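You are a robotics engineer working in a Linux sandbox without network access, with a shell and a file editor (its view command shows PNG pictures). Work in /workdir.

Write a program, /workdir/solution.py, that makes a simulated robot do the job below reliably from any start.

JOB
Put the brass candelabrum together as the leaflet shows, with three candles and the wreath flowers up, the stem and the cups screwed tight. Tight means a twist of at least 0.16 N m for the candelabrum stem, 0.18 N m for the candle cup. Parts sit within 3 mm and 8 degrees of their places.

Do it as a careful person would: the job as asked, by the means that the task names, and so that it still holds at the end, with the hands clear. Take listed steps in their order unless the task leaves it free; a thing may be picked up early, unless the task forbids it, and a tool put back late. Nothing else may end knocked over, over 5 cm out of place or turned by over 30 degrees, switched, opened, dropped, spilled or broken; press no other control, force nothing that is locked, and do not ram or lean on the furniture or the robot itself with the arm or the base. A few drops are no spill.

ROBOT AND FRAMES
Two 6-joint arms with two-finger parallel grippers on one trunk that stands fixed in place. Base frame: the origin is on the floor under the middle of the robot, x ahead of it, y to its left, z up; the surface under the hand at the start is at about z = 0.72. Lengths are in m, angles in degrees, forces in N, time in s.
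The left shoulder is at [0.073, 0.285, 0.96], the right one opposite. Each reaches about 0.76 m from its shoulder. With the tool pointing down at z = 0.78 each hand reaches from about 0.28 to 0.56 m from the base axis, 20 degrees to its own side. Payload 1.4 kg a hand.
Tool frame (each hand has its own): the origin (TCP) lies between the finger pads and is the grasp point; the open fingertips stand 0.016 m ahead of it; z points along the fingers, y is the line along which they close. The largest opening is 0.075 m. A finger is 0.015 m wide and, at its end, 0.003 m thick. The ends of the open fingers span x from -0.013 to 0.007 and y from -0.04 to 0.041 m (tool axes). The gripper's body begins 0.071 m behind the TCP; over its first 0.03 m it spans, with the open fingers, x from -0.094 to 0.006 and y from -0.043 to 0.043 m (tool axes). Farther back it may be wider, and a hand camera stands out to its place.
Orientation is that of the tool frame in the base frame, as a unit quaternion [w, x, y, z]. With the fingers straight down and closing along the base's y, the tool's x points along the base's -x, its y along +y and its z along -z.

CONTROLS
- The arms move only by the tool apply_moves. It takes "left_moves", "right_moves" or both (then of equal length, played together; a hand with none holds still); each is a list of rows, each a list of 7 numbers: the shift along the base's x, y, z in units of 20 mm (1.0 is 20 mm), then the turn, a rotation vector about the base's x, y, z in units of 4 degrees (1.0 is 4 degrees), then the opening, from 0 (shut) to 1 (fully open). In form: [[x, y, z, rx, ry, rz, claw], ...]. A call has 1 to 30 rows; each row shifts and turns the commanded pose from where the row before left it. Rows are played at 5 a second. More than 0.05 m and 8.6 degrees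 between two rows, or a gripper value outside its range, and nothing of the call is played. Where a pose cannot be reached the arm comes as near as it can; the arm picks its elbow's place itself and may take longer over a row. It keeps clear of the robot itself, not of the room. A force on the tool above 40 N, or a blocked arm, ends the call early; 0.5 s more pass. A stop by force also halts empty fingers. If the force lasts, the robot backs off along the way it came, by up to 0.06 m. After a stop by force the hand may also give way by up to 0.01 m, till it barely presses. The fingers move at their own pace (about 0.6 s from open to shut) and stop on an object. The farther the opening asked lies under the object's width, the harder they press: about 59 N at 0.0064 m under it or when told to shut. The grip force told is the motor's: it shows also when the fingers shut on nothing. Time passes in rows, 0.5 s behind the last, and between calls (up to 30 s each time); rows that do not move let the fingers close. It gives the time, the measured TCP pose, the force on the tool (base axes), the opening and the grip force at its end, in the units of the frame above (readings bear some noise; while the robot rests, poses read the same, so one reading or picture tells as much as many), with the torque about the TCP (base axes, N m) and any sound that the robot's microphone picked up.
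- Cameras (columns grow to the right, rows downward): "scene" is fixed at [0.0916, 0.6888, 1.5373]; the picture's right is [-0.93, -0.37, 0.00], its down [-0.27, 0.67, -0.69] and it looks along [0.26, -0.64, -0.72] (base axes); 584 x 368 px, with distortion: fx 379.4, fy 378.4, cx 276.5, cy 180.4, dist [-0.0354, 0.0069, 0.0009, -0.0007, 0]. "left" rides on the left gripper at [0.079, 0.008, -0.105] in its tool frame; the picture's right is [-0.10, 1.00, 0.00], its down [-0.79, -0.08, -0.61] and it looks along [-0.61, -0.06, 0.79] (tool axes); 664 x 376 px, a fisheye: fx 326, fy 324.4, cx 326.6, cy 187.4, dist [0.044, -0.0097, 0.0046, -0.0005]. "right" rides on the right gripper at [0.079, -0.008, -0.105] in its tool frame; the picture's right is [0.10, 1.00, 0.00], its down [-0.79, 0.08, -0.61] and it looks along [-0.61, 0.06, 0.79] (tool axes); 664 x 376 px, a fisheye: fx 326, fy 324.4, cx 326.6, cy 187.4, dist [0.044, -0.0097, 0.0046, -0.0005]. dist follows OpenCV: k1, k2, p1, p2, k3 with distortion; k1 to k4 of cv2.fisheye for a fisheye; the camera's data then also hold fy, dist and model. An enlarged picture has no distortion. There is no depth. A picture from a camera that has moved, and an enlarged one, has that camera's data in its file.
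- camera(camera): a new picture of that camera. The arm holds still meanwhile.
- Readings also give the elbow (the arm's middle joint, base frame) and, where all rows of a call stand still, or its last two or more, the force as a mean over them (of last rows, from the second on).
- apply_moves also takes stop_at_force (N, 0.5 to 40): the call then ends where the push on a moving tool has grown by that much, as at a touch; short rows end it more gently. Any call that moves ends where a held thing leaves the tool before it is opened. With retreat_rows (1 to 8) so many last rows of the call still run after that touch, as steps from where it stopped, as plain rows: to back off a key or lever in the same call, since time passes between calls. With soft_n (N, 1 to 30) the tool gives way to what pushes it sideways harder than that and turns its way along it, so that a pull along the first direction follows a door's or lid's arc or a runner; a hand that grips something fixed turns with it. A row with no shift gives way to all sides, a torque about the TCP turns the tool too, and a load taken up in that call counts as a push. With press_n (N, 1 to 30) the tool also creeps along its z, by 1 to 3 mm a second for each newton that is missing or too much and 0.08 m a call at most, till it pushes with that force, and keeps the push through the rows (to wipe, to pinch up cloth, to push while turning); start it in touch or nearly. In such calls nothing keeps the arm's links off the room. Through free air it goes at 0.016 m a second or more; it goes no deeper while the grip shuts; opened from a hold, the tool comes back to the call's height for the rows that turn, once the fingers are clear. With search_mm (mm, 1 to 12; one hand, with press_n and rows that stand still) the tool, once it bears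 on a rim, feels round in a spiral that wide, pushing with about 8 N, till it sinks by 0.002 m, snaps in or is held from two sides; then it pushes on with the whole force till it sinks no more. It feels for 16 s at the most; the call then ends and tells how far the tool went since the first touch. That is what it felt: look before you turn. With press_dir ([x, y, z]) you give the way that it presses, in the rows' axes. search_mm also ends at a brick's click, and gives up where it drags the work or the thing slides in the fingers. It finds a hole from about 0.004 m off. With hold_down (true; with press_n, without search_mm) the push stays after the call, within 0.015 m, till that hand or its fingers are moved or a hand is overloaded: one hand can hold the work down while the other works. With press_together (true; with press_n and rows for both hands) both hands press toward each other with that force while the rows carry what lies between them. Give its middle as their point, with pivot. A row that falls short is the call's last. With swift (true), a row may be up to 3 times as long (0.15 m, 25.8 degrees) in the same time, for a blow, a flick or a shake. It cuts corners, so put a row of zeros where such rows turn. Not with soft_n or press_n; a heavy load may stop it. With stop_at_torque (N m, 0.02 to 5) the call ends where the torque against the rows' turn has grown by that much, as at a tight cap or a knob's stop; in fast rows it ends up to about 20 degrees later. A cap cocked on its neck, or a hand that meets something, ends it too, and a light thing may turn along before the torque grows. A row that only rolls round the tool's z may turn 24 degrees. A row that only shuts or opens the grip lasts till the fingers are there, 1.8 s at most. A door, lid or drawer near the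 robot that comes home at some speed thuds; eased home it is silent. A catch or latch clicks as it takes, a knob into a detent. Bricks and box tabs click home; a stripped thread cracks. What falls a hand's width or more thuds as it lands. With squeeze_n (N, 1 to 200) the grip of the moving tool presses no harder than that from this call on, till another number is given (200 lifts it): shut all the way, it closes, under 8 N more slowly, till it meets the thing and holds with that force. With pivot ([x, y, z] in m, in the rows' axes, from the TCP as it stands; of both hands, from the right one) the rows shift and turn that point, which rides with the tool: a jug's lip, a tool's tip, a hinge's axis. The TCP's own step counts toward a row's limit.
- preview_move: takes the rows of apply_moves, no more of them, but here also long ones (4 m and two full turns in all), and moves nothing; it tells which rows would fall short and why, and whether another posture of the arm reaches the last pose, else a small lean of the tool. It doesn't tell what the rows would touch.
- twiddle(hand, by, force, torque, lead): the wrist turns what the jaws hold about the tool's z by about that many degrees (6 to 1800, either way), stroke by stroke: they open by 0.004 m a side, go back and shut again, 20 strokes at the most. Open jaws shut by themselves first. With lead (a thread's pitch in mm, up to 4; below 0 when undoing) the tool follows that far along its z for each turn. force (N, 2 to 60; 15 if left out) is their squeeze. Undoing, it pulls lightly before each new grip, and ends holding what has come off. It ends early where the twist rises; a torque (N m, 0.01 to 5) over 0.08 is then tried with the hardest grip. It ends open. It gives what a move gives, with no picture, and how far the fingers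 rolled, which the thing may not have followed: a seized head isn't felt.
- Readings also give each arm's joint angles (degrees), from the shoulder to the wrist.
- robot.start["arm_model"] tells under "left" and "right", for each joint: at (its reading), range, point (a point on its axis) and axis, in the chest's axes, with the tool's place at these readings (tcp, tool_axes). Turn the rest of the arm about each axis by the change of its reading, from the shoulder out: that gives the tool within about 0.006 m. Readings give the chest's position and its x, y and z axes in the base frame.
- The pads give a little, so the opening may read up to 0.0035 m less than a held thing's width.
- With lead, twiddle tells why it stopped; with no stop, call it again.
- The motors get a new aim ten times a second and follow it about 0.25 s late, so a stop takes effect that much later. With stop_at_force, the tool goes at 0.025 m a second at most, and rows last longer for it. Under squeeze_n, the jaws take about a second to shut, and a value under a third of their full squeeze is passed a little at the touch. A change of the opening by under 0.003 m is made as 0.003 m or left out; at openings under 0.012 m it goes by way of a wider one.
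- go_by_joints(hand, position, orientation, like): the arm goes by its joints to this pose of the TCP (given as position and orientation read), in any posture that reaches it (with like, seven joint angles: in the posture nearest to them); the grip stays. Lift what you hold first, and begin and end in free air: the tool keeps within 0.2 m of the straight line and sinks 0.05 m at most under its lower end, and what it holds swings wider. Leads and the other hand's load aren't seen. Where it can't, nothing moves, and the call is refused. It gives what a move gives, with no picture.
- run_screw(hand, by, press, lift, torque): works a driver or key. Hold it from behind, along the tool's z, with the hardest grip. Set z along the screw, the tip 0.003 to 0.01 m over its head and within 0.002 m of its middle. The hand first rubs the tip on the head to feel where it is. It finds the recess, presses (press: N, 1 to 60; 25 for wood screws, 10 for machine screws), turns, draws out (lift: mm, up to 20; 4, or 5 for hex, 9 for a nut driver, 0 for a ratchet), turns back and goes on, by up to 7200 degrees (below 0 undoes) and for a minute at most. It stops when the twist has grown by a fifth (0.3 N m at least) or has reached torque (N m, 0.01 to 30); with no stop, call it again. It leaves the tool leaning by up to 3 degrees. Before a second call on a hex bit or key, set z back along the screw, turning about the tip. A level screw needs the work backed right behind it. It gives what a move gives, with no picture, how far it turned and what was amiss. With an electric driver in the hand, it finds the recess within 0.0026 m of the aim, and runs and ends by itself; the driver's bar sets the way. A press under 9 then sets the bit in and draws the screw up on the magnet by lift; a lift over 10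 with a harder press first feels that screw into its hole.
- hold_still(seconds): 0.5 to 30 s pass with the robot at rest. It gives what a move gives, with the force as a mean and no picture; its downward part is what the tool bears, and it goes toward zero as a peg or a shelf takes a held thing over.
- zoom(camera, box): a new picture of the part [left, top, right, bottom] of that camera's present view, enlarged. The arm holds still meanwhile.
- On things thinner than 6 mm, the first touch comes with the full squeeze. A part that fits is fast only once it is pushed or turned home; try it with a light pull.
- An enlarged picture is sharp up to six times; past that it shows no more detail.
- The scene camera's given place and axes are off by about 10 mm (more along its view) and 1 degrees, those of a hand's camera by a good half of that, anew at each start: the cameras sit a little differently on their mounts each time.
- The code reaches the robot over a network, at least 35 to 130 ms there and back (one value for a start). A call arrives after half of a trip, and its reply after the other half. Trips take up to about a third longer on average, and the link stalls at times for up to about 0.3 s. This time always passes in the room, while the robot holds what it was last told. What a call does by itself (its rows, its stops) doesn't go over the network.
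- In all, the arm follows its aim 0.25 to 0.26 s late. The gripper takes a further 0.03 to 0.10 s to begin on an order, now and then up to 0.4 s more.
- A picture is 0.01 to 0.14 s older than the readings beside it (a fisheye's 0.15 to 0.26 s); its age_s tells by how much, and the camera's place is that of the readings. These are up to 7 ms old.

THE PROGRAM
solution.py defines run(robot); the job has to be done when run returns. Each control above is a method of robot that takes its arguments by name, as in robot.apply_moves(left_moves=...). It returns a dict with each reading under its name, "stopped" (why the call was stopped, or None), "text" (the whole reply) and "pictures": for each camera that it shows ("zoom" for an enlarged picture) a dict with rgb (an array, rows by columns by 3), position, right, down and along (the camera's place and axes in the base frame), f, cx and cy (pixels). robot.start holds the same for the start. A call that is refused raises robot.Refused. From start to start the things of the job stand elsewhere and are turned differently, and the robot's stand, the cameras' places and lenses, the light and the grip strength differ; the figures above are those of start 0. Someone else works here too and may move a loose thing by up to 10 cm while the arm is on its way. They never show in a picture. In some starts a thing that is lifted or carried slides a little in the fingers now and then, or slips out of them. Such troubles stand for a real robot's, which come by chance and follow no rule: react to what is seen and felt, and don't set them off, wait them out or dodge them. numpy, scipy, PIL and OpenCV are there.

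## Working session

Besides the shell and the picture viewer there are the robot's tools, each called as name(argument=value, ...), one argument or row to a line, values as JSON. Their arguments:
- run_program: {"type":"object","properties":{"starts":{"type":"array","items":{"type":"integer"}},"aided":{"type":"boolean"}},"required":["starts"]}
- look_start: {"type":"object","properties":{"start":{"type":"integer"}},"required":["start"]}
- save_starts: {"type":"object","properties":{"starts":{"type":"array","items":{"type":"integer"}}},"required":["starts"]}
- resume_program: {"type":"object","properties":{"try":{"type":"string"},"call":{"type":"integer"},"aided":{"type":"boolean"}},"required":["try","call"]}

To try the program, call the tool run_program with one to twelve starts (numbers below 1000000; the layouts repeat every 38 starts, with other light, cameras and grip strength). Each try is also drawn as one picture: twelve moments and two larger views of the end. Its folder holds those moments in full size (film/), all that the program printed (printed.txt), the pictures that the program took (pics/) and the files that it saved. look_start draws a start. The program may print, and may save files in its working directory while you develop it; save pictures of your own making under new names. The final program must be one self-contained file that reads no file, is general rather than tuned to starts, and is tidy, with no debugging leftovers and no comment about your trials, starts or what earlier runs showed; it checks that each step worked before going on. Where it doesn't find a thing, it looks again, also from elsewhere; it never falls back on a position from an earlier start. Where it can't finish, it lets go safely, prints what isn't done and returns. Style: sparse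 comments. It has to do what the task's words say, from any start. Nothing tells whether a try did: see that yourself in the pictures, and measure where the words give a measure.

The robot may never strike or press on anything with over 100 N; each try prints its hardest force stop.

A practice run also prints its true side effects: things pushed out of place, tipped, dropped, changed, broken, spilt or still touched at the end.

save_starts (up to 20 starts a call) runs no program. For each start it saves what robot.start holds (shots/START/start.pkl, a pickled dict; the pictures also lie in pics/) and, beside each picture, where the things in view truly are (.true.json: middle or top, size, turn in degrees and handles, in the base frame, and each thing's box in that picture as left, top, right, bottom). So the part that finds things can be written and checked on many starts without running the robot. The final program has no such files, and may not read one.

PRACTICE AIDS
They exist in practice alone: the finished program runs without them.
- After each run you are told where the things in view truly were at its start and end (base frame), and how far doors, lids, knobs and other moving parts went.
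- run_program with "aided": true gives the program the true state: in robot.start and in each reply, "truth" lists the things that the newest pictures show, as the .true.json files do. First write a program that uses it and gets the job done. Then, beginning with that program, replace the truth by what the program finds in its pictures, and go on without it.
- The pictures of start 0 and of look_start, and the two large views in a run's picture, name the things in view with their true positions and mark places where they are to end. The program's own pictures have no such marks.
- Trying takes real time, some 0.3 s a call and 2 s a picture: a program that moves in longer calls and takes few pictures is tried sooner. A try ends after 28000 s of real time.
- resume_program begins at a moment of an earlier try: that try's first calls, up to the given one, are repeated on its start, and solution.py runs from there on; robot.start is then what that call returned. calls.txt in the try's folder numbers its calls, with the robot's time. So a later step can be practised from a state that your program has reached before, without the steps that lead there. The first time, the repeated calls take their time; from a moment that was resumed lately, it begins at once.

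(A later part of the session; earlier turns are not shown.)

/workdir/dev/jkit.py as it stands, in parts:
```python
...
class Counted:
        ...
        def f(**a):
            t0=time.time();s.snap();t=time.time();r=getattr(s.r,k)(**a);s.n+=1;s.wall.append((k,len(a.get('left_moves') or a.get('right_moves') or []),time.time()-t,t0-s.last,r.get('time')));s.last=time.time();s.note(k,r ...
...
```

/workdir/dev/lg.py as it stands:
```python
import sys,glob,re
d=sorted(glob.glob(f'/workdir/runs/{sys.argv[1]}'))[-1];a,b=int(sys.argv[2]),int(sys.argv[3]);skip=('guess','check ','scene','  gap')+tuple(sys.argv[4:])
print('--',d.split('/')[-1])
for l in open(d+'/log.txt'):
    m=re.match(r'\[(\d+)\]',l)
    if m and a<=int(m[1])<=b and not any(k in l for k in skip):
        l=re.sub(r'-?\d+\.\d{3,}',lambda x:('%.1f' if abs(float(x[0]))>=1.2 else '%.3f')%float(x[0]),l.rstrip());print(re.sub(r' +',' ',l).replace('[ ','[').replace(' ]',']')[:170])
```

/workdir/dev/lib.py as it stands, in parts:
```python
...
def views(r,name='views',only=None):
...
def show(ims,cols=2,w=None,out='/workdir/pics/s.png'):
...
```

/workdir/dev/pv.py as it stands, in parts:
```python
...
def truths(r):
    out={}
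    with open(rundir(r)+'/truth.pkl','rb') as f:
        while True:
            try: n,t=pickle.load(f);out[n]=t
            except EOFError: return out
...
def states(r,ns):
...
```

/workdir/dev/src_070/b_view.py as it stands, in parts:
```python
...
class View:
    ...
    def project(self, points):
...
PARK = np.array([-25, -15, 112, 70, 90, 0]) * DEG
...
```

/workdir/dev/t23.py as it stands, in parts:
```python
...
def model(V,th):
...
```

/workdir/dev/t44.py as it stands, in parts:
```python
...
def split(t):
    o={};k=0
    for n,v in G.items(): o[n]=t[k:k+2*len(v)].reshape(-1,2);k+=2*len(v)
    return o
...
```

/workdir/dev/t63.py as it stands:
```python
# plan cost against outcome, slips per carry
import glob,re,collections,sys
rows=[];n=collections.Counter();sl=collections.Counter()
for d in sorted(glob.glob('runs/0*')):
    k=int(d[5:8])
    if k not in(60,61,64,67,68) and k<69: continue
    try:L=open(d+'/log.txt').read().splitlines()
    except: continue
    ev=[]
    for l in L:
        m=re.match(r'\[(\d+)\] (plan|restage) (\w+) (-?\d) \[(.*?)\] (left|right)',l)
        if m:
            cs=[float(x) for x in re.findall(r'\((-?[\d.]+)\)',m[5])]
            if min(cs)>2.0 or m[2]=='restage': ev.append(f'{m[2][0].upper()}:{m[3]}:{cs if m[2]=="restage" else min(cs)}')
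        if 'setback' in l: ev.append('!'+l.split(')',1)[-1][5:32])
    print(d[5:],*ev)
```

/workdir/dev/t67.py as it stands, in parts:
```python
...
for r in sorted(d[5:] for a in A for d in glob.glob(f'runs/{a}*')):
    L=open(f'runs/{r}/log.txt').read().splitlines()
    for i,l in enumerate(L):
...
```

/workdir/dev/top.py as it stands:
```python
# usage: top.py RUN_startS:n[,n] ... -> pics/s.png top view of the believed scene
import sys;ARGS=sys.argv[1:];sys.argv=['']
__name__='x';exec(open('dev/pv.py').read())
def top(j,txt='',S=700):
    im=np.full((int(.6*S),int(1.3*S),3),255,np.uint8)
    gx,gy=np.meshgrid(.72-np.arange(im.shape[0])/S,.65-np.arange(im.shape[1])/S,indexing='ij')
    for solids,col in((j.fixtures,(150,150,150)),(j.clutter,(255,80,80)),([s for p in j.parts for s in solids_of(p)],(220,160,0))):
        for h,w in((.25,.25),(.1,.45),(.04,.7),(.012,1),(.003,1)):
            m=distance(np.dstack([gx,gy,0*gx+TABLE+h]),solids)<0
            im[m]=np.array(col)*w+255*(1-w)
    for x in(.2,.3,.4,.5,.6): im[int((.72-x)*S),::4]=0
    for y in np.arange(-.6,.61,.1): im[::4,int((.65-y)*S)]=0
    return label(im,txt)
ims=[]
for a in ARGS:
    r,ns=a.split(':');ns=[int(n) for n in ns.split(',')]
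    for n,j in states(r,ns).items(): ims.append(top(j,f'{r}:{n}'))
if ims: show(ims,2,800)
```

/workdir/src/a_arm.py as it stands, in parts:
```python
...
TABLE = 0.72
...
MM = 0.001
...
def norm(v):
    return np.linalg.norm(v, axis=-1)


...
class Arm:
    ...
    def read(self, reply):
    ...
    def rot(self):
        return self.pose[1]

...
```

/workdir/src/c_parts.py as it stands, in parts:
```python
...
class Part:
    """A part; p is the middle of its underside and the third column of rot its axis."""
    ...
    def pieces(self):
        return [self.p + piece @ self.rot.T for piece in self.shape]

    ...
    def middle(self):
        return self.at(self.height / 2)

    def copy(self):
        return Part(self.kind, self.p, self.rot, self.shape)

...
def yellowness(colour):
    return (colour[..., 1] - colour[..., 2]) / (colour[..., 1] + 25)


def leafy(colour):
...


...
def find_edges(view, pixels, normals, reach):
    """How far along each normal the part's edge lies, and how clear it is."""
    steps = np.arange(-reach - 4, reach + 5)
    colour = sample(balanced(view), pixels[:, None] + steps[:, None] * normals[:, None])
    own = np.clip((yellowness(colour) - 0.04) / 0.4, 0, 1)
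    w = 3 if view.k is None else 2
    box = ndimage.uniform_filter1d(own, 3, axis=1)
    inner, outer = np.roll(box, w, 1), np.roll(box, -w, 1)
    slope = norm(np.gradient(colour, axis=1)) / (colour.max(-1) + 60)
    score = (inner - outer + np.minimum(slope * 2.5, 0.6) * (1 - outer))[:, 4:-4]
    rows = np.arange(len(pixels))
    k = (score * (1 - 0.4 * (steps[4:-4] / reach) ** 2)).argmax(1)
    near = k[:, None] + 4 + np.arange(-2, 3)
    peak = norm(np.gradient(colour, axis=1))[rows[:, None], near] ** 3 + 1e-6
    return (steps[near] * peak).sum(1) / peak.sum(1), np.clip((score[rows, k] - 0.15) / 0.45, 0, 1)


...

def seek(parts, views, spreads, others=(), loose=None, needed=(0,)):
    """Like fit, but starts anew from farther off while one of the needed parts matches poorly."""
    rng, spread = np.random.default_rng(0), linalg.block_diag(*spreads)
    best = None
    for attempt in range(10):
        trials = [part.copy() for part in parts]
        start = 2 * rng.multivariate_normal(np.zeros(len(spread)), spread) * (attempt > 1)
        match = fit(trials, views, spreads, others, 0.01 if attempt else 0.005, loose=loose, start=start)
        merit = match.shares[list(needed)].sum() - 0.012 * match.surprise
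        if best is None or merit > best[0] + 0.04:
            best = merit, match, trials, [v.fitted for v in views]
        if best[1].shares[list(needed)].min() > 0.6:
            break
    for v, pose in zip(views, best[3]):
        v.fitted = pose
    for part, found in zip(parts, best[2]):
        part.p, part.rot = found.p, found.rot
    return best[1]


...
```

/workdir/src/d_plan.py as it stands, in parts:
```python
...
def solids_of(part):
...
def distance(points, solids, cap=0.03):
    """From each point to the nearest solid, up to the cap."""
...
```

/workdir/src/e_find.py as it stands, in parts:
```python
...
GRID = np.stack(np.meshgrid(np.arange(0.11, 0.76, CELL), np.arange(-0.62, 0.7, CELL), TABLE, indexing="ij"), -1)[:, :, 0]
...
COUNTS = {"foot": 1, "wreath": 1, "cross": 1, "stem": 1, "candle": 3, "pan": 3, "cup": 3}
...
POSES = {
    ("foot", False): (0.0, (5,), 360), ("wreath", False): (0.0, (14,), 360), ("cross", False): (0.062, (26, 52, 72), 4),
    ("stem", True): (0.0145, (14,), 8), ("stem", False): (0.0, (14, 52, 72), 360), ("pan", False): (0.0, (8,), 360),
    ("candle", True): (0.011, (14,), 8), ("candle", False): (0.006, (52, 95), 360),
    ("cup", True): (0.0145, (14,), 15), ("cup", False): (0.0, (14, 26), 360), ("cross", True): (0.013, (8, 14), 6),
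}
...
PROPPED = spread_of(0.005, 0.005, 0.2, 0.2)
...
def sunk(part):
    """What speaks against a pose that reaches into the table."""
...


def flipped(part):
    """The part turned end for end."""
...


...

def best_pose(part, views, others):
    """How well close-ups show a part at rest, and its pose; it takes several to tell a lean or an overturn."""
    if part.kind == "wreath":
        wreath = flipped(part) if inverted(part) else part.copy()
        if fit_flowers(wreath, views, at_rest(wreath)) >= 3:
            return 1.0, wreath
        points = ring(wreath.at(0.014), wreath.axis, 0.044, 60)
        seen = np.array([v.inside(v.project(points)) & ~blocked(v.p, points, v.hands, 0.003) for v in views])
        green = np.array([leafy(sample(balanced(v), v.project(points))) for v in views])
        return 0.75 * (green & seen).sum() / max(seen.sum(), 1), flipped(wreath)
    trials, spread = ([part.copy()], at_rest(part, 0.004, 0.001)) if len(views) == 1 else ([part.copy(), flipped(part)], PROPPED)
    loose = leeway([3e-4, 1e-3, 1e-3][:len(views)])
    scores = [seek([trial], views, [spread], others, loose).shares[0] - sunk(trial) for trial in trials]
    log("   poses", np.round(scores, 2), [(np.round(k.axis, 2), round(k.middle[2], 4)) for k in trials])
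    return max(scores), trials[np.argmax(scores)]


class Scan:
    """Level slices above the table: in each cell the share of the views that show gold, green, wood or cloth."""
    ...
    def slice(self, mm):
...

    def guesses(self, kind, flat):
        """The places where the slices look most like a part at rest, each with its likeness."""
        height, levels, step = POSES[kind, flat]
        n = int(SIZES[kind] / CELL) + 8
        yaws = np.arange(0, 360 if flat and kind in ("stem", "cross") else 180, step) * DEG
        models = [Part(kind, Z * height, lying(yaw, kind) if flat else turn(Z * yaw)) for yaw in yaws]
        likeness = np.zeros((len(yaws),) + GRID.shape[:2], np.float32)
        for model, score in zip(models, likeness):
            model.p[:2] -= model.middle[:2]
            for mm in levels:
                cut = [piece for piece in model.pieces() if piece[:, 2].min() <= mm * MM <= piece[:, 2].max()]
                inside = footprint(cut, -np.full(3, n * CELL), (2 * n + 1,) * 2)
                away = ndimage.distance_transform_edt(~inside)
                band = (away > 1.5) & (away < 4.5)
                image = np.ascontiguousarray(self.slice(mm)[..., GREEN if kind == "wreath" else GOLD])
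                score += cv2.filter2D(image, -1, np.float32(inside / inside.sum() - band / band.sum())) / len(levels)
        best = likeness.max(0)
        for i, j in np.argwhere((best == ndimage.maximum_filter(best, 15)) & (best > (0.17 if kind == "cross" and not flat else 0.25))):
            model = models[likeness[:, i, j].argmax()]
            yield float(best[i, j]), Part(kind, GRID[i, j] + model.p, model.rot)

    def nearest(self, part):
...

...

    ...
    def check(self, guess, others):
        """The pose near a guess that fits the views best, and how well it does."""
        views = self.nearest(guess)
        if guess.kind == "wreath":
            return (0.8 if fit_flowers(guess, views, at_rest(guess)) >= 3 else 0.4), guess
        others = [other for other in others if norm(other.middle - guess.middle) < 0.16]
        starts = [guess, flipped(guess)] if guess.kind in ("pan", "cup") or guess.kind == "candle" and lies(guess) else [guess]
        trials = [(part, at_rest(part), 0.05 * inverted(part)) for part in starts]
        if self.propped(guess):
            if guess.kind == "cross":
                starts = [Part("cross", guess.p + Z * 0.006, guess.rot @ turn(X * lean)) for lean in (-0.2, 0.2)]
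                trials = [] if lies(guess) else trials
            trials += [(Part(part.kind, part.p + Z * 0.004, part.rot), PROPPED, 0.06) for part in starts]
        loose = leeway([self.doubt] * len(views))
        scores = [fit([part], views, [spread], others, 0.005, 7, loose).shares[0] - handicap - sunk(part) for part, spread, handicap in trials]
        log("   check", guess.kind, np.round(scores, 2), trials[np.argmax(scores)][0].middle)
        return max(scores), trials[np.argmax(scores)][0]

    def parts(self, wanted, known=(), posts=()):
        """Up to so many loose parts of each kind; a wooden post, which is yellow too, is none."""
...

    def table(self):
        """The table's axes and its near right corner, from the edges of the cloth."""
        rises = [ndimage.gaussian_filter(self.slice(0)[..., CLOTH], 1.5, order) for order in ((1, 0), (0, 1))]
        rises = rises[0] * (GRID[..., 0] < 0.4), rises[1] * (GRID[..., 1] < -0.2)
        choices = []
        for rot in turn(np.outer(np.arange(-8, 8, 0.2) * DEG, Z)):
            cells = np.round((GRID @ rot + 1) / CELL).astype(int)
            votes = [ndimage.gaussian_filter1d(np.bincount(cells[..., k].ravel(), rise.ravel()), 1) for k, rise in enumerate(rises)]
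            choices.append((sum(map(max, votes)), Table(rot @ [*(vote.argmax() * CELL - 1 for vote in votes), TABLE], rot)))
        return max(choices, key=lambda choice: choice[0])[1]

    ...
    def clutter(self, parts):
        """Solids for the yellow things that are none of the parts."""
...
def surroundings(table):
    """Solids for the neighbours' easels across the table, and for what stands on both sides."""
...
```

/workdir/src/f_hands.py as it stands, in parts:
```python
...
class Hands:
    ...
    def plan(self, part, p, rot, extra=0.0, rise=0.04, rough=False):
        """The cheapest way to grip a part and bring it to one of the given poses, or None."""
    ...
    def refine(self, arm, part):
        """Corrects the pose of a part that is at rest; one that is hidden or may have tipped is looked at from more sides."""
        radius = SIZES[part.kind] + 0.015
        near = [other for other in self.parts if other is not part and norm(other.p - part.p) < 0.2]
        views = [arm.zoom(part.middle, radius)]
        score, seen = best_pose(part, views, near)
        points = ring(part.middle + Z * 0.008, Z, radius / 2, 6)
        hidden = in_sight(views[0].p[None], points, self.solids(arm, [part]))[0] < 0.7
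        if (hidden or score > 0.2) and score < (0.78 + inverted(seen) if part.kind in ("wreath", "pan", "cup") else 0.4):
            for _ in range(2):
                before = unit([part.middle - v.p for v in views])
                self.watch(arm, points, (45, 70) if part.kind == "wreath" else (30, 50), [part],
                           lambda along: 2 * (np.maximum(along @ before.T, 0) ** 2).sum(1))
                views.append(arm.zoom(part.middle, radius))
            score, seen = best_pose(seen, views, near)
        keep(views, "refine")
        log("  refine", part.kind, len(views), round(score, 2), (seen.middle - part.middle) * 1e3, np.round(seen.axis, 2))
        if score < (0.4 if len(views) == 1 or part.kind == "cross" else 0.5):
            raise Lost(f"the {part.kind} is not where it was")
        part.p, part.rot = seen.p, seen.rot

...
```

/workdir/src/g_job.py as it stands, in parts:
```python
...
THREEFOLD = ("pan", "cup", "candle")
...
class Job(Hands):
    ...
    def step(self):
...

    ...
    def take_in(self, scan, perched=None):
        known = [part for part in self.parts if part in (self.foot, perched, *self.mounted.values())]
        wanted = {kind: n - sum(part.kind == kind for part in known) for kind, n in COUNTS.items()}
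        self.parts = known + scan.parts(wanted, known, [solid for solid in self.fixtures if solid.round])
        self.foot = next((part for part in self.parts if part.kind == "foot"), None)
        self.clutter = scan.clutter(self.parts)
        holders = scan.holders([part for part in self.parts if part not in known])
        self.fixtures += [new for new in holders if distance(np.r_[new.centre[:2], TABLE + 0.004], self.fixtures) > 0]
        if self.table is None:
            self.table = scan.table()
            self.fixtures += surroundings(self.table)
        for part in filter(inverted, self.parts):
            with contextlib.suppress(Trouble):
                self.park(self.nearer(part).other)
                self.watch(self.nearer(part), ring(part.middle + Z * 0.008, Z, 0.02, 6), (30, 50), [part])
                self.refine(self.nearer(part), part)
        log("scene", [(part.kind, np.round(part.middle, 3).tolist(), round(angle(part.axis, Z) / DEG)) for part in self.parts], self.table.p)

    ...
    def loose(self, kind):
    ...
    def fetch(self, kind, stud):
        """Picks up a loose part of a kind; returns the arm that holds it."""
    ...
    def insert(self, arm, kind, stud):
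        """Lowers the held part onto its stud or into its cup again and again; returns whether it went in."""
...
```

```bash
cd /workdir; python3 dev/t58.py 071 | cut -c1-200; python3 dev/t63.py | grep 071 | cut -c1-400;  python3 dev/lg.py 071_start16 150 400 check guess poses | cut -c1-200 | head -50
```

```text
071_start16
071_start32 stem0:1080+0 cup0:1095-1 cup1:1082+0 cup-1:1088+0
071_start35 stem0:1080+0 cup0:1084+1 cup1:1091+0 cup-1:1083+0
071_start55 stem0:1080+0 cup0:1091-1 cup1:1082+0 cup-1:1088+0
071_start57 stem0:1080+0 cup0:0+10 cup0:1090+0 cup1:1089-1 cup-1:1081+0
071_start59 stem0:1080-1 cup0:1093+0 cup1:1091+0 cup-1:1081+0
071_start16 !stem slipped out !oose stem is to be seen !oose stem is to be seen !oose stem is to be seen !oose stem is to be seen
071_start32 R:stem:[2.82] P:cup:2.66
071_start35 !hand met something on its w P:cup:2.69 !right arm finds no clear wa
071_start55 !cup slipped out
071_start57 !wreath is not where it was P:wreath:4.0 !pan slipped out !cup is not on its stud R:cup:[2.62]
071_start59 R:stem:[3.3] P:cross:8.11
-- 071_start16
[192] candelabrum 0.93 [0.418 -0.088 -0.279]
[192] watch right [0.72 -0.19 -0.67] 0.88
[194] watch right [0.51 0.58 -0.64] 1.0
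[196] watch right [0.08 -0.81 -0.59] 1.36
[199] refine pan 3 0.98 [-3.9 0.511 -0.779] [0.01 -0. 1.]
[199] !! setback ('stem', 0) no loose stem is to be seen
[261] candelabrum 0.93 [-0.170 -0.363 0.153]
[261] !! setback ('stem', 0) no loose stem is to be seen
[319] candelabrum 0.94 [-0.369 0.463 -0.479]
[319] watch right [0.64 -0.32 -0.7] 0.94
[321] watch right [0.58 0.58 -0.57] 1.06
[323] watch right [0. -0.66 -0.75] 1.18
[326] refine pan 3 0.99 [-3.2 0.235 -0.612] [0.01 -0. 1.]
[326] !! setback ('stem', 0) no loose stem is to be seen
[383] candelabrum 0.93 [0.239 -0.288 0.089]
[383] !! setback ('stem', 0) no loose stem is to be seen
[383] STOPPED no loose stem is to be seen
[383] LEFT [('stem', 0), ('wreath', 0), ('cross', 0), ('pan', 1), ('pan', -1), ('pan', 0), ('cup', 0), ('cup', 1), ('cup', -1), ('candle', 1), ('candle', -1), ('candle', 
[383] wall {'apply_moves': (236, 557), 'camera': (132, 134), 'zoom': (15, 14)} rows 2601 compute 148
```

```bash
cd /workdir && python3 dev/lg.py 071_start16 120 193 poses | grep -v "pan\|cup\|candle" | cut -c1-200 | head -30; cat > /tmp/a.py <<'E'
import sys;sys.argv=['']
exec(open('dev/top.py').read())
r='071_start16';j=states(r,[192])[192]
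V=[v for v in views(r) if 135<v.call<=192]
c=np.array([.455,.188,.747])
V.sort(key=lambda v:norm(v.project(c)-v.size/2)/900+norm(v.p-c)*3)
def crop(v):
    u=np.clip(v.project(c),80,v.size-80).astype(int);return v.rgb[u[1]-80:u[1]+80,u[0]-80:u[0]+80]
print([t for t in list(truths(r).values())[-3] if 'stem' in t['name'] or 'wreath' in t['name']])
show([crop(v) for v in V[:8]],4,320)
E
timeout 500 python3 /tmp/a.py
```

```text
-- 071_start16
[124] plan stem 0 [np.float64(0.64)] left (array([0.322, 0.054, 0.749]), array([0., 0., 1.]))
[127] refine stem 1 0.67 [-1.8 2.2 -0.435] [-0.77 0.64 0.]
[128] pick stem left [-0.265 0.403 0.194] tilt 50.0 [-0.028 0. 0.027]
[132] !! setback ('stem', 0) the stem slipped out
[192] candelabrum 0.93 [0.418 -0.088 -0.279]
[192] watch right [0.72 -0.19 -0.67] 0.88
[{'name': 'box wreath', 'centre': [0.497, 0.194, 0.73], 'yaw': 73.0, 'tilt': 0}, {'name': 'candelabrum stem', 'centre': [0.463, 0.188, 0.747], 'yaw': 30.0, 'tilt': 74}]
```

View /workdir/pics/s.png

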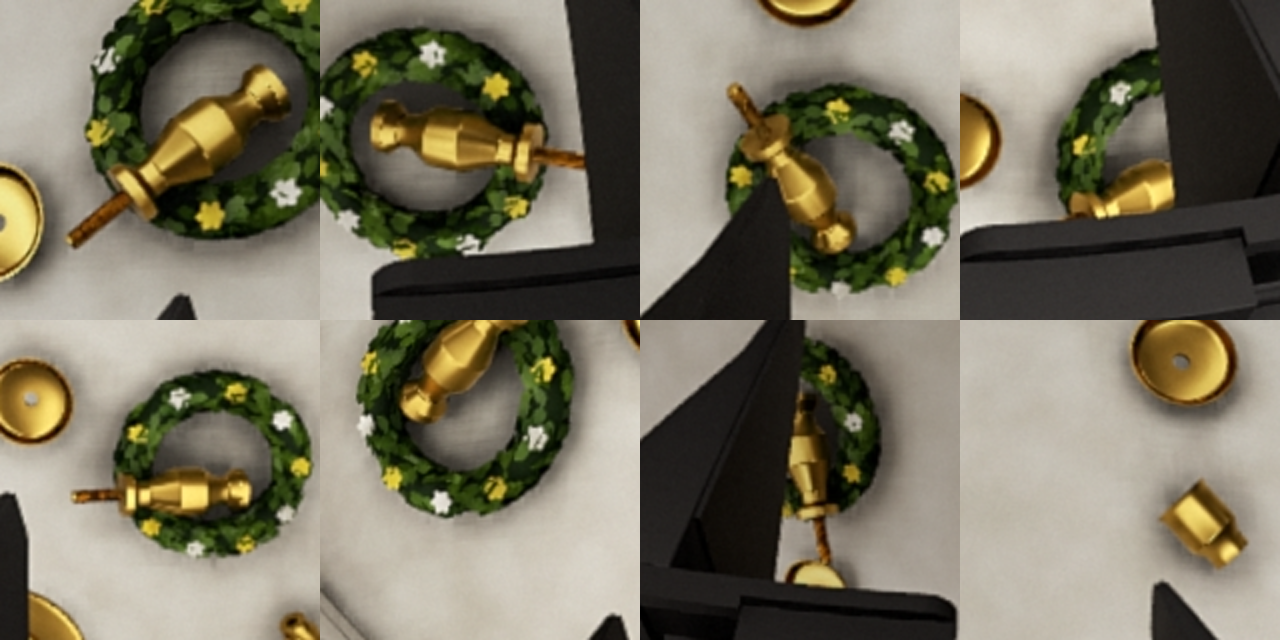

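```bash
cd /workdir && cat dev/drop.py; cat > /tmp/e.py <<'E'
import sys;sys.path.insert(0,'dev');from ed import *
sub('c_parts','own = np.clip((yellowness(colour) - 0.04) / 0.4, 0, 1)\n','own = np.clip((yellowness(colour) - 0.04) / 0.4, 0, 1) * ~leafy(colour)\n')
sub('e_find','''def best_pose(part''','''def beside(part, others):
    """The parts that may spoil a part's outline; on top of the wreath it stands out against the leaves."""
    near = [other for other in others if other is not part and norm(other.middle - part.middle) < 0.18]
    return [other for other in near if other.kind != "wreath" or part.middle[2] < other.middle[2] + 0.008]


def best_pose(part''')
sub('e_find','''    def guesses(self, kind, flat):
        """The places where the slices look most like a part at rest, each with its likeness."""''','''    def guesses(self, kind, flat, lift=0):
        """The places where the slices look most like a part at rest so many mm above the table, each with its likeness."""''')
sub('e_find','image = np.ascontiguousarray(self.slice(mm)[','image = np.ascontiguousarray(self.slice(mm + lift)[')
sub('e_find','Part(kind, GRID[i, j] + model.p, model.rot)','Part(kind, GRID[i, j] + model.p + Z * lift * MM, model.rot)')
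sub('e_find','others = [other for other in others if norm(other.middle - guess.middle) < 0.16]','others = beside(guess, others)')
sub('e_find','''    def table(self):''','''    def heaped(self, kind, others, posts):
        """A part that has come to rest on top of something else, or None."""
        solids = [solid for part in others if part.kind != "wreath" for solid in solids_of(part)] + posts
        guesses = [pair for known, flat in POSES if known == kind for lift in (6, 15, 26) for pair in self.guesses(kind, flat, lift)
                   if distance(pair[1].middle, solids) > 0.002]
        best = 0.55, None
        for likeness, guess in sorted(guesses, key=lambda pair: -pair[0])[:8]:
            views = self.nearest(guess)
            for part in (guess, flipped(guess)):
                score = seek([part], views, [PROPPED], beside(part, others), tries=3).shares[0] - sunk(part)
                log("   heaped", kind, round(likeness, 2), round(score, 2), part.middle, np.round(part.axis, 2))
                if score > best[0] and distance(part.middle, solids) > 0.002:
                    best = score, part
            if best[0] > 0.75:
                break
        return best[1]

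    def table(self):''')
sub('c_parts','needed=(0,)):','needed=(0,), tries=10):')
sub('c_parts','for attempt in range(10):','for attempt in range(tries):')
sub('f_hands','near = [other for other in self.parts if other is not part and norm(other.p - part.p) < 0.2]','near = beside(part, self.parts)')
sub('g_job','''        self.parts = known + scan.parts(wanted, known, [solid for solid in self.fixtures if solid.round])
''','''        posts = [solid for solid in self.fixtures if solid.round]
        self.parts = known + scan.parts(wanted, known, posts)
        for kind in ("cross", "stem", *THREEFOLD):
            if sum(part.kind == kind for part in self.parts) < COUNTS[kind]:
                self.parts += filter(None, [scan.heaped(kind, self.parts, posts)])
''')
E
python3 /tmp/e.py; cat > dev/t68.py <<'E'
# offline take_in + fetch plan: RUN_startS:n (n = call at which the look ended)
import sys,time;A=sys.argv[1:];sys.argv=['']
exec(open('dev/top.py').read())
_l=log
def log(*w):
    if not any(k in str(w[0]) for k in('guess','check','scene')): _l(*w)
class Stop(Exception): pass
ims=[]
for a in A:
    r,n=a.split(':');n=int(n);j=states(r,[n-1])[n-1];j.setbacks=0
    for arm in j.arms: arm.motor=PARK.copy()
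    V=[v for v in views(r) if n-75<v.call<=n and v.tag=='again'];t=time.time()
    j.park=j.watch=j.refine=lambda *a:None
    j.take_in(Scan(V,j.hidden,[piece for part in j.mounted.values() if part.kind != "wreath" for piece in part.pieces()]));print(a,len(V),len(j.parts),round(time.time()-t),'s')
    def pick(plan): print('   hold',plan.hold.p,plan.hold.axis,'tool z',plan.rot[:,2]);raise Stop
    j.pick=j.push=pick
    try: j.fetch(*j.step)
    except (Stop,Trouble) as e: print(e)
E
timeout 550 python3 dev/t68.py 071_start16:192 071_start16:261 | sed 's/np.float64//g'
```

```text
# fault injection: DROPS = {kind: which pick of that kind}, UNTIL = number of steps
_send,_seize=Arm.send,Hands.seize
PICKS=collections.Counter();FUSE={}
def seize(self,arm,part,*a):
    _seize(self,arm,part,*a);PICKS[part.kind]+=1
    if PICKS[part.kind] in DROPS.get(part.kind,()): FUSE[arm.hand]=int(np.random.default_rng().integers(3,7 if part.kind=='foot' else 10))
def send(self,rows,**o):
    if self.hand in FUSE and self.part:
        k=FUSE[self.hand];FUSE[self.hand]-=len(rows)
        if k<=len(rows):
            del FUSE[self.hand];log('DROP',self.part.kind,k)
            rows=rows[:k-1]+[[*r[:6],min((self.gap+.014)/OPENING,1)] for r in (rows+[[0]*7]*4)[k-1:k+2]+[[0]*7]*2]+[[0]*7]*4
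            part=self.part;_send(self,rows,**o);log('DROP failed');return None
    return _send(self,rows,**o)
Arm.send,Hands.seize=send,seize
del STEPS[UNTIL:]
if UNTIL<13: Job.inspect=lambda s:None
   heaped stem 0.63 0.68 [0.4527 0.1806 0.7465] [-0.95  0.17  0.27]
   heaped stem 0.63 0.18 [0.4547 0.1811 0.7373] [ 0.92 -0.37 -0.11]
   heaped stem 0.63 0.5 [0.4806 0.1747 0.7388] [ 0.94 -0.19 -0.27]
   heaped stem 0.63 0.2 [0.476  0.1766 0.7384] [-0.97  0.19 -0.12]
   heaped stem 0.63 0.65 [0.4526 0.1808 0.7465] [-0.94  0.2   0.28]
   heaped stem 0.63 0.22 [0.455  0.1786 0.7488] [ 0.98 -0.08 -0.2 ]
   heaped stem 0.6 0.54 [0.4804 0.1747 0.7394] [ 0.94 -0.2  -0.27]
   heaped stem 0.6 0.19 [0.4787 0.1748 0.7508] [-0.99  0.11 -0.04]
   heaped stem 0.48 0.25 [0.3832 0.5051 0.752 ] [-0.96 -0.28 -0.07]
   heaped stem 0.48 0.13 [0.3858 0.4997 0.7579] [ 0.91  0.42 -0.03]
   heaped stem 0.46 0.67 [0.4525 0.1807 0.7468] [-0.95  0.17  0.27]
   heaped stem 0.46 0.17 [0.4495 0.1768 0.7605] [ 0.9  -0.43 -0.04]
   heaped stem 0.45 0.13 [0.5312 0.4582 0.7336] [-0.99 -0.11  0.05]
   heaped stem 0.45 0.08 [0.5238 0.4549 0.7389] [ 0.95  0.23 -0.2 ]
   heaped stem 0.45 0.29 [0.6558 0.1871 0.7667] [ 0.07 -0.99 -0.11]
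   heaped stem 0.45 0.13 [0.6606 0.1825 0.7533] [ 0.4   0.57 -0.72]
071_start16:192 26 13 24 s
plan stem 0 [(4.17), (5.71)] left (array([0.3217, 0.0545, 0.7491]), array([0., 0., 1.]))
   hold [-0.0312  0.      0.0248] [ 0.866 -0.    -0.5  ] tool z [ 0.2031 -0.3382 -0.9189]

   heaped stem 0.64 0.76 [0.4529 0.1807 0.7458] [-0.94  0.2   0.28]
   heaped stem 0.64 -0.22 [0.4442 0.18   0.7464] [ 0.82 -0.28  0.5 ]
071_start16:261 53 13 26 s
plan stem 0 [(5.05), (6.68)] left (array([0.3221, 0.0543, 0.7489]), array([0., 0., 1.]))
   hold [-0.0276  0.      0.0308] [ 0.766  -0.     -0.6428] tool z [ 0.3514 -0.3421 -0.8715]
```

```bash
cd /workdir && cat > dev/t69.py <<'E'
# false positives of heaped()
import sys,time,re;A=sys.argv[1:];sys.argv=['']
exec(open('dev/top.py').read())
S=[]
def log(*w):
    if 'heaped' in str(w[0]): S.append((w[3],w[2],np.round(w[4],2).tolist()))
for r in A:
    L=open(f'runs/{r}/log.txt').read();n=int(re.findall(r'\[(\d+)\] scene',L)[-1]);j=states(r,[n])[n]
    for arm in j.arms: arm.motor=PARK.copy()
    V=[v for v in views(r) if n-80<v.call<=n and v.tag in('again','survey')][-28:];t=time.time()
    s=Scan(V,j.hidden,[piece for part in j.mounted.values() if part.kind != "wreath" for piece in part.pieces()]);out=[]
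    for kind in("cross", "stem", *THREEFOLD):
        S.clear();p=s.heaped(kind,j.parts,[f for f in j.fixtures if f.round]);out.append((kind,p is not None,max(S,default=0)))
    print(r,n,len(j.parts),round(time.time()-t),str(out).replace('np.float64','').replace("'",''),flush=True)
E
(timeout 570 python3 dev/t69.py 071_start57 071_start35 068_start29 070_start44 069_start36 > /tmp/o1 2>&1 &); timeout 570 python3 dev/t69.py 071_start55 069_start42 070_start45 064_start56 061_start14; sleep 3; cat /tmp/o1
```

```text
071_start55 195 13 93 [(cross, False, ((0.77), 0.34, [0.4, 0.37, 0.79])), (stem, False, ((0.5), 0.55, [0.37, 0.52, 0.8])), (pan, True, ((0.82), 0.71, [0.29, -0.4, 0.72])), (cup, False, ((0.55), 0.56, [0.37, 0.64, 0.76])), (candle, True, ((0.59), 0.52, [0.37, 0.63, 0.8]))]
069_start42 601 13 72 [(cross, False, ((0.25), 0.22, [0.31, 0.7, 0.79])), (stem, False, ((0.44), 0.48, [0.31, 0.62, 0.8])), (pan, False, ((0.36), 0.38, [0.3, 0.63, 0.74])), (cup, False, ((0.5), 0.64, [0.31, 0.62, 0.76])), (candle, False, ((0.48), 0.43, [0.31, 0.62, 0.79]))]
070_start45 355 13 64 [(cross, False, ((0.23), 0.22, [0.39, 0.69, 0.8])), (stem, False, ((0.38), 0.51, [0.39, 0.63, 0.79])), (pan, True, ((0.81), 0.67, [0.49, -0.27, 0.73])), (cup, True, ((0.86), 0.64, [0.61, -0.35, 0.73])), (candle, True, ((0.57), 0.51, [0.39, 0.63, 0.79]))]
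064_start56 292 13 74 [(cross, False, ((0.76), 0.28, [0.47, 0.32, 0.79])), (stem, False, ((0.5), 0.54, [0.36, 0.59, 0.79])), (pan, True, ((0.9), 0.69, [0.35, -0.51, 0.73])), (cup, True, ((0.59), 0.58, [0.36, 0.65, 0.75])), (candle, True, ((0.57), 0.55, [0.36, 0.47, 0.79]))]
061_start14 161 13 66 [(cross, False, ((0.73), 0.34, [0.36, 0.49, 0.79])), (stem, False, ((0.84), 0.62, [0.53, 0.27, 0.73])), (pan, True, ((0.8), 0.56, [0.38, -0.12, 0.73])), (cup, True, ((0.58), 0.55, [0.61, 0.27, 0.76])), (candle, False, ((0.43), 0.43, [0.32, 0.61, 0.79]))]
071_start57 656 13 104 [(cross, False, ((0.34), 0.26, [0.38, 0.66, 0.82])), (stem, False, ((0.52), 0.51, [0.38, 0.52, 0.78])), (pan, False, ((0.45), 0.43, [0.58, -0.47, 0.74])), (cup, False, ((0.47), 0.55, [0.39, 0.65, 0.76])), (candle, False, ((0.46), 0.54, [0.38, 0.46, 0.79]))]
071_start35 402 13 61 [(cross, False, ((0.2), 0.22, [0.29, 0.65, 0.82])), (stem, False, ((0.44), 0.49, [0.28, 0.58, 0.8])), (pan, True, ((0.86), 0.65, [0.22, -0.27, 0.74])), (cup, False, ((0.5), 0.63, [0.29, 0.58, 0.76])), (candle, False, ((0.42), 0.45, [0.49, -0.23, 0.77]))]
068_start29 483 13 64 [(cross, False, ((0.32), 0.25, [0.38, 0.7, 0.81])), (stem, False, ((0.5), 0.53, [0.37, 0.62, 0.8])), (pan, True, ((0.74), 0.63, [0.26, -0.27, 0.73])), (cup, False, ((0.52), 0.62, [0.37, 0.68, 0.76])), (candle, True, ((0.63), 0.55, [0.37, 0.62, 0.79]))]
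070_start44 68 13 87 [(cross, False, ((0.7), 0.23, [0.43, 0.54, 0.79])), (stem, False, ((0.38), 0.5, [0.36, 0.68, 0.8])), (pan, True, ((0.8), 0.52, [0.35, 0.04, 0.73])), (cup, True, ((0.59), 0.54, [0.64, 0.3, 0.76])), (candle, True, ((0.56), 0.43, [0.36, 0.68, 0.8]))]
```

```bash
cd /workdir && cat > /tmp/e.py <<'E'
import sys;sys.path.insert(0,'dev');from ed import *
sub('e_find','def heaped(self, kind, others, posts):','def heaped(self, kind, others, fixtures):')
sub('e_find','for solid in solids_of(part)] + posts\n','for solid in solids_of(part)] + fixtures\n')
sub('e_find','''            views = self.nearest(guess)
            for part in (guess, flipped(guess)):''','''            if likeness < 0.35 or best[0] > 0.75:
                break
            views = self.nearest(guess)
            for part in (guess, flipped(guess)):''')
sub('e_find','''distance(part.middle, solids) > 0.002:
                    best = score, part
            if best[0] > 0.75:
                break
''','''distance(part.middle, solids) > 0.004:
                    best = score, part
''')
cut('g_job','        posts = [solid for solid','        for part in filter(inverted','''        self.parts = known + scan.parts(wanted, known, [solid for solid in self.fixtures if solid.round])
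        self.foot = next((part for part in self.parts if part.kind == "foot"), None)
        holders = scan.holders([part for part in self.parts if part not in known])
        self.fixtures += [new for new in holders if distance(np.r_[new.centre[:2], TABLE + 0.004], self.fixtures) > 0]
        if self.table is None:
            self.table = scan.table()
            self.fixtures += surroundings(self.table)
        elif self.step and self.step[0] not in ("foot", "wreath") and not self.loose(self.step[0]):
            self.parts += filter(None, [scan.heaped(self.step[0], self.parts, self.fixtures)])
        self.clutter = scan.clutter(self.parts)
''')
E
python3 /tmp/e.py; sed -n '/def take_in/,/def look_again/p' src/g_job.py; sed -i 's/\[f for f in j.fixtures if f.round\])/j.fixtures)/; s/out.append((kind,p is not None,max(S,default=0)))/out.append((kind,p and np.round(p.middle,3).tolist(),max([(k[1],k[0],k[2]) for k in S if k[3]],default=0)))/; s/np.round(w\[4\],2).tolist()))/np.round(w[4],2).tolist(),distance(w[4],j.fixtures+[q for k in j.parts if k.kind!="wreath" for q in solids_of(k)])>.004))/' dev/t69.py
(timeout 570 python3 dev/t69.py 071_start57 071_start35 068_start29 070_start44 069_start36 > /tmp/o1 2>&1 &); timeout 570 python3 dev/t69.py 071_start55 069_start42 070_start45 064_start56 061_start14; sleep 3; cat /tmp/o1
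```

```text
    def take_in(self, scan, perched=None):
        known = [part for part in self.parts if part in (self.foot, perched, *self.mounted.values())]
        wanted = {kind: n - sum(part.kind == kind for part in known) for kind, n in COUNTS.items()}
        self.parts = known + scan.parts(wanted, known, [solid for solid in self.fixtures if solid.round])
        self.foot = next((part for part in self.parts if part.kind == "foot"), None)
        holders = scan.holders([part for part in self.parts if part not in known])
        self.fixtures += [new for new in holders if distance(np.r_[new.centre[:2], TABLE + 0.004], self.fixtures) > 0]
        if self.table is None:
            self.table = scan.table()
            self.fixtures += surroundings(self.table)
        elif self.step and self.step[0] not in ("foot", "wreath") and not self.loose(self.step[0]):
            self.parts += filter(None, [scan.heaped(self.step[0], self.parts, self.fixtures)])
        self.clutter = scan.clutter(self.parts)
        for part in filter(inverted, self.parts):
            with contextlib.suppress(Trouble):
                self.park(self.nearer(part).other)
                self.watch(self.nearer(part), ring(part.middle + Z * 0.008, Z, 0.02, 6), (30, 50), [part])
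                self.refine(self.nearer(part), part)
        log("scene", [(part.kind, np.round(part.middle, 3).tolist(), round(angle(part.axis, Z) / DEG)) for part in self.parts], self.table.p)

    def look_again(self):
071_start55 195 13 49 [(cross, None, 0), (stem, None, (0.46, (0.13), [0.28, -0.16, 0.73])), (pan, None, (0.37, (0.37), [0.68, 0.12, 0.75])), (cup, [0.534, -0.152, 0.736], (0.48, (0.72), [0.29, -0.4, 0.74])), (candle, None, (0.42, (0.26), [0.68, 0.12, 0.75]))]
069_start42 601 13 55 [(cross, None, 0), (stem, None, (0.46, (0.24), [0.58, 0.2, 0.74])), (pan, None, (0.39, (0.3), [0.58, 0.2, 0.75])), (cup, [0.342, 0.047, 0.747], (0.44, (0.27), [0.58, 0.25, 0.75])), (candle, None, (0.46, (0.35), [0.46, -0.14, 0.75]))]
070_start45 355 13 52 [(cross, None, 0), (stem, None, (0.5, (0.19), [0.35, -0.33, 0.74])), (pan, [0.34, -0.19, 0.736], (0.63, (0.87), [0.34, -0.19, 0.74])), (cup, [0.492, -0.268, 0.735], (0.56, (0.56), [0.71, 0.27, 0.75])), (candle, None, (0.38, (0.26), [0.71, 0.2, 0.74]))]
064_start56 292 13 46 [(cross, None, 0), (stem, None, (0.43, (0.15), [0.57, -0.38, 0.75])), (pan, [0.286, -0.426, 0.736], (0.68, (0.85), [0.29, -0.43, 0.74])), (cup, [0.292, -0.425, 0.741], (0.5, (0.4), [0.34, -0.51, 0.74])), (candle, None, (0.37, (-0.13), [0.55, -0.42, 0.74]))]
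061_start14 161 13 41 [(cross, None, 0), (stem, None, (0.5, (0.14), [0.52, 0.28, 0.76])), (pan, None, 0), (cup, None, (0.45, (0.51), [0.38, -0.12, 0.74])), (candle, None, (0.42, (0.4), [0.54, -0.53, 0.79]))]
071_start57 656 13 47 [(cross, None, 0), (stem, [0.333, -0.098, 0.747], (0.49, (0.2), [0.58, -0.47, 0.76])), (pan, None, (0.41, (0.37), [0.72, 0.02, 0.75])), (cup, None, (0.46, (0.37), [0.66, 0.21, 0.75])), (candle, None, (0.42, (0.19), [0.58, -0.47, 0.76]))]
071_start35 402 13 42 [(cross, None, 0), (stem, None, (0.5, (0.16), [0.57, 0.15, 0.75])), (pan, [0.216, -0.267, 0.736], (0.65, (0.86), [0.22, -0.27, 0.74])), (cup, [0.217, -0.264, 0.736], (0.51, (0.76), [0.22, -0.26, 0.74])), (candle, None, (0.47, (0.25), [0.57, 0.15, 0.74]))]
068_start29 483 13 47 [(cross, None, 0), (stem, None, (0.49, (0.2), [0.54, 0.22, 0.74])), (pan, None, (0.39, (0.39), [0.55, 0.22, 0.74])), (cup, [0.261, -0.27, 0.74], (0.46, (0.38), [0.55, 0.27, 0.74])), (candle, None, (0.4, (0.15), [0.61, -0.5, 0.8]))]
070_start44 68 13 47 [(cross, None, 0), (stem, None, (0.43, (0.21), [0.35, -0.25, 0.74])), (pan, None, (0.41, (0.29), [0.37, -0.29, 0.75])), (cup, None, (0.48, (0.38), [0.59, 0.45, 0.75])), (candle, None, (0.41, (0.44), [0.48, -0.16, 0.77]))]
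069_start36 67 13 59 [(cross, None, 0), (stem, None, (0.48, (0.19), [0.58, 0.61, 0.75])), (pan, None, (0.49, (0.33), [0.75, 0.37, 0.75])), (cup, [0.755, 0.362, 0.753], (0.68, (0.68), [0.75, 0.36, 0.75])), (candle, [0.476, 0.614, 0.814], (0.48, (0.63), [0.48, 0.62, 0.81]))]
```

```bash
cd /workdir && for r in 071_start35 071_start57; do grep -n "setback" runs/$r/log.txt | cut -c1-150; done; python3 dev/lg.py 071_start35 325 345 poses | cut -c1-190;  python3 dev/lg.py 071_start57 570 600 poses | cut -c1-190;
```

```text
187:[343] !! setback ('pan', 0) the hand met something on its way to the pan
283:[594] !! setback ('cup', -1) the right arm finds no clear way
132:[212] !! setback ('wreath', 0) the wreath is not where it was
232:[419] !! setback ('pan', -1) the pan slipped out
313:[586] !! setback ('cup', 0) the cup is not on its stud
-- 071_start35
[325] measure pan 3 [0.83 0.85 0.97] 3.0 sd [0.4 0.3 0.2] hold [-0.5 -0.1 0.7] [-0.3 -1. 0.] base [0.3 -0.3 -0.9] [0. -0.1 0.1]
[329] measure pan 2 [0.86 0.9 0.98] 3.1 sd [0.5 0.4 0.4] hold [-0.2 0.1 0.1] [0.3 0.4 -0.] base [0.1 -0.2 -0.6] [0.1 -0.3 -0.4]
[329] peck [0. 0.] [-0.8 -0. -9.5] [0.7 0.7 1.6]
[332] measure pan 2 [0.92 0.89 0.98] 3.2 sd [0.5 0.4 0.4] hold [-0.3 0.1 0.3] [0.1 -0. -0.] base [0.6 0. 0.1] [0. 0. 0.]
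[332] down [-1.1 -0.2 -10.1] [4.6 -4.3 -0.5]
[337] measure pan 2 [0.98 0.96 0.96] 2.9 sd [0.5 0.5 0.4] hold [2. 1.3 -1.6] [-0.5 0.5 -0.] base [-0.5 1.8 1.4] [0.3 -0.2 0.4]
[337] sits pan [-0.514 0.277 0.295] 0.6
[337] == done ('pan', -1)
[337] plan pan 0 [np.float64(1.18)] right (array([0.318 , -0.038, 0.841]), array([0., 0., 1.]))
[341] refine pan 1 1.0 [-1.147 -0.203 0.003] [-0. -0. 1.]
[343] !! setback ('pan', 0) the hand met something on its way to the pan
-- 071_start57
[573] measure cup 2 [0.99 0.87 0.9] 4.5 sd [0.5 0.7 0.3] hold [0.1 0.1 -0.1] [-0. -0.6 0.] base [-1.4 -0.3 -0.2] [0.1 0.1 -0.]
[573] peck [0. 0.] [0.4 -0.5 -4.6] [-1.2 1.3 3.7]
[576] measure cup 2 [0.99 0.85 0.91] 4.4 sd [0.5 0.7 0.3] hold [0.1 0.1 -0.] [0. -0. -0.] base [0.3 0.5 0.3] [0. 0. 0.1]
[576] down [0.4 -0.4 -4.6] [1.1 0.6 -3.5]
[579] screw cup 0 right 135 -55 0
[586] !! setback ('cup', 0) the cup is not on its stud
```

```bash
cd /workdir && python3 dev/lg.py 071_start35 572 594 poses | cut -c1-190; cat dev/tr.py | head -20; cat > /tmp/a.py <<'E'
import sys;sys.argv=['']
exec(open('dev/top.py').read())
for r,a,b,kind in(('071_start57',575,587,'cup'),('071_start35',340,345,'pan')):
  S=states(r,range(a,b))
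  for n,j in S.items():
    arm=max(j.arms,key=lambda a:a.reply['time']);T=[t for t in arm.reply['truth'] if kind in t['name'] and norm(np.array(t['centre'])-arm.p)<.07]
    print(n,arm.hand,np.round(arm.p*1e3,1),round(arm.gap*1e3,1),arm.force,arm.reply['stopped'],[(t['centre'],t['tilt']) for t in T])
E
python3 /tmp/a.py
```

```text
-- 071_start35
[575] stroke True 1103 0.028 [-0.25 0.17 -0.09] [-3.9 -1.4 -0.5] [-0.5 -0.5 -0.2]
[579] tighten True 7.9 0.027 [-0.19 0.09 0.04] [-1.4 -0.7 0.3] [-1.6 0. -0.3]
[583] tighten True 0.3 0.027 [-0.28 0.27 0.02] [-0.9 -0.6 -0.1] [-0.4 -0.2 -0.1]
[585] == done ('cup', 1)
[585] plan cup -1 [np.float64(2.69)] right (array([0.320, 0.051, 0.822]), array([0., 0., 1.]))
[589] refine cup 1 0.96 [0.429 -0.137 -1.2] [0.04 -1. -0.]
[590] pick cup right [-2.9 -0.116 -1.040] tilt 50.0 [-0.018 0. 0.023]
[591] pick cup right [-0.990 0.628 0.358] tilt 50.0 [-0.018 0. 0.023]
[594] !! setback ('cup', -1) the right arm finds no clear way
exec(open('/workdir/dev/pv.py').read().split("if __name__")[0])
r,name,a,b=sys.argv[1],sys.argv[2],int(sys.argv[3]),int(sys.argv[4]);seen=[];last=None
for n,j in states(r,range(a,b+1)).items():
    arm=max(j.arms,key=lambda a:a.reply['time'])
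    if arm.reply['time']==last: continue
    last=arm.reply['time'];new=[]
    for t in arm.reply.get('truth',[]):
        if t['name'].endswith(name):
            c=np.array(t['centre'])
            if not any(norm(s[0]-c)<.002 and abs(s[1]-t['tilt'])<2 for s in seen): seen.append((c,t['tilt']));new.append((t['centre'],t['tilt']))
    if new: print(n,arm.hand[0],np.round(arm.p,3),arm.gap,new,(arm.reply['stopped'] or '')[:30],[l[:60] for l in arm.reply['text'].splitlines() if 'sound' in l or 'thud' in l] or '')
575 left [310.6 -95.9 863.7] 27.5 [ 1.1  0.6 -3.5] None [([0.314, -0.093, 0.862], 0)]
576 left [310.6 -95.9 863.7] 27.5 [ 1.1  0.6 -3.5] None [([0.314, -0.093, 0.862], 0)]
577 left [310.4 -95.9 863.4] 27.5 [ 1.3 -0.9 -2.5] None [([0.314, -0.093, 0.862], 0)]
578 left [310.4 -96.  863.5] 39.5 [ 0.5  0.  -1. ] None [([0.314, -0.093, 0.862], 0)]
579 left [289.7 -60.1 880.1] 39.5 [ 1.6 -2.7 -2.3] None [([0.314, -0.093, 0.862], 0)]
580 left [253.9 389.9 998.3] 39.5 [ 0.5 -1.1 -4.6] None []
581 right [ 200.3 -195.2  929.6] 43.5 [-0.4  1.5  1.7] None []
582 right [ 200.4 -195.3  929.6] 43.5 [0.5 1.2 0.7] None []
583 right [ 200.3 -195.3  929.6] 43.5 [0.  0.4 0.9] None []
584 right [ 200.3 -195.3  929.6] 43.5 [-0.2  0.5  0.1] None []
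585 right [ 200.3 -195.6  929.4] 0.0 [-0.7  0.7  0.7] None []
586 right [ 200.3 -195.6  929.4] 0.0 [-0.6  2.1  0.4] None []
340 right [ 238.5 -166.7  922.8] 68.3 [-2.5  2.  -1.5] None []
341 right [ 238.5 -166.7  922.8] 68.3 [-2.5  2.  -1.5] None []
342 right [ 238.5 -166.7  922.8] 68.3 [-1.3  1.7 -0.6] None []
343 right [ 238.5 -166.7  922.8] 68.3 [-1.9  1.6 -1.3] None []
344 left [ 253.7  392.2 1001.3] 64.8 [3.2 0.8 1.6] None []
```

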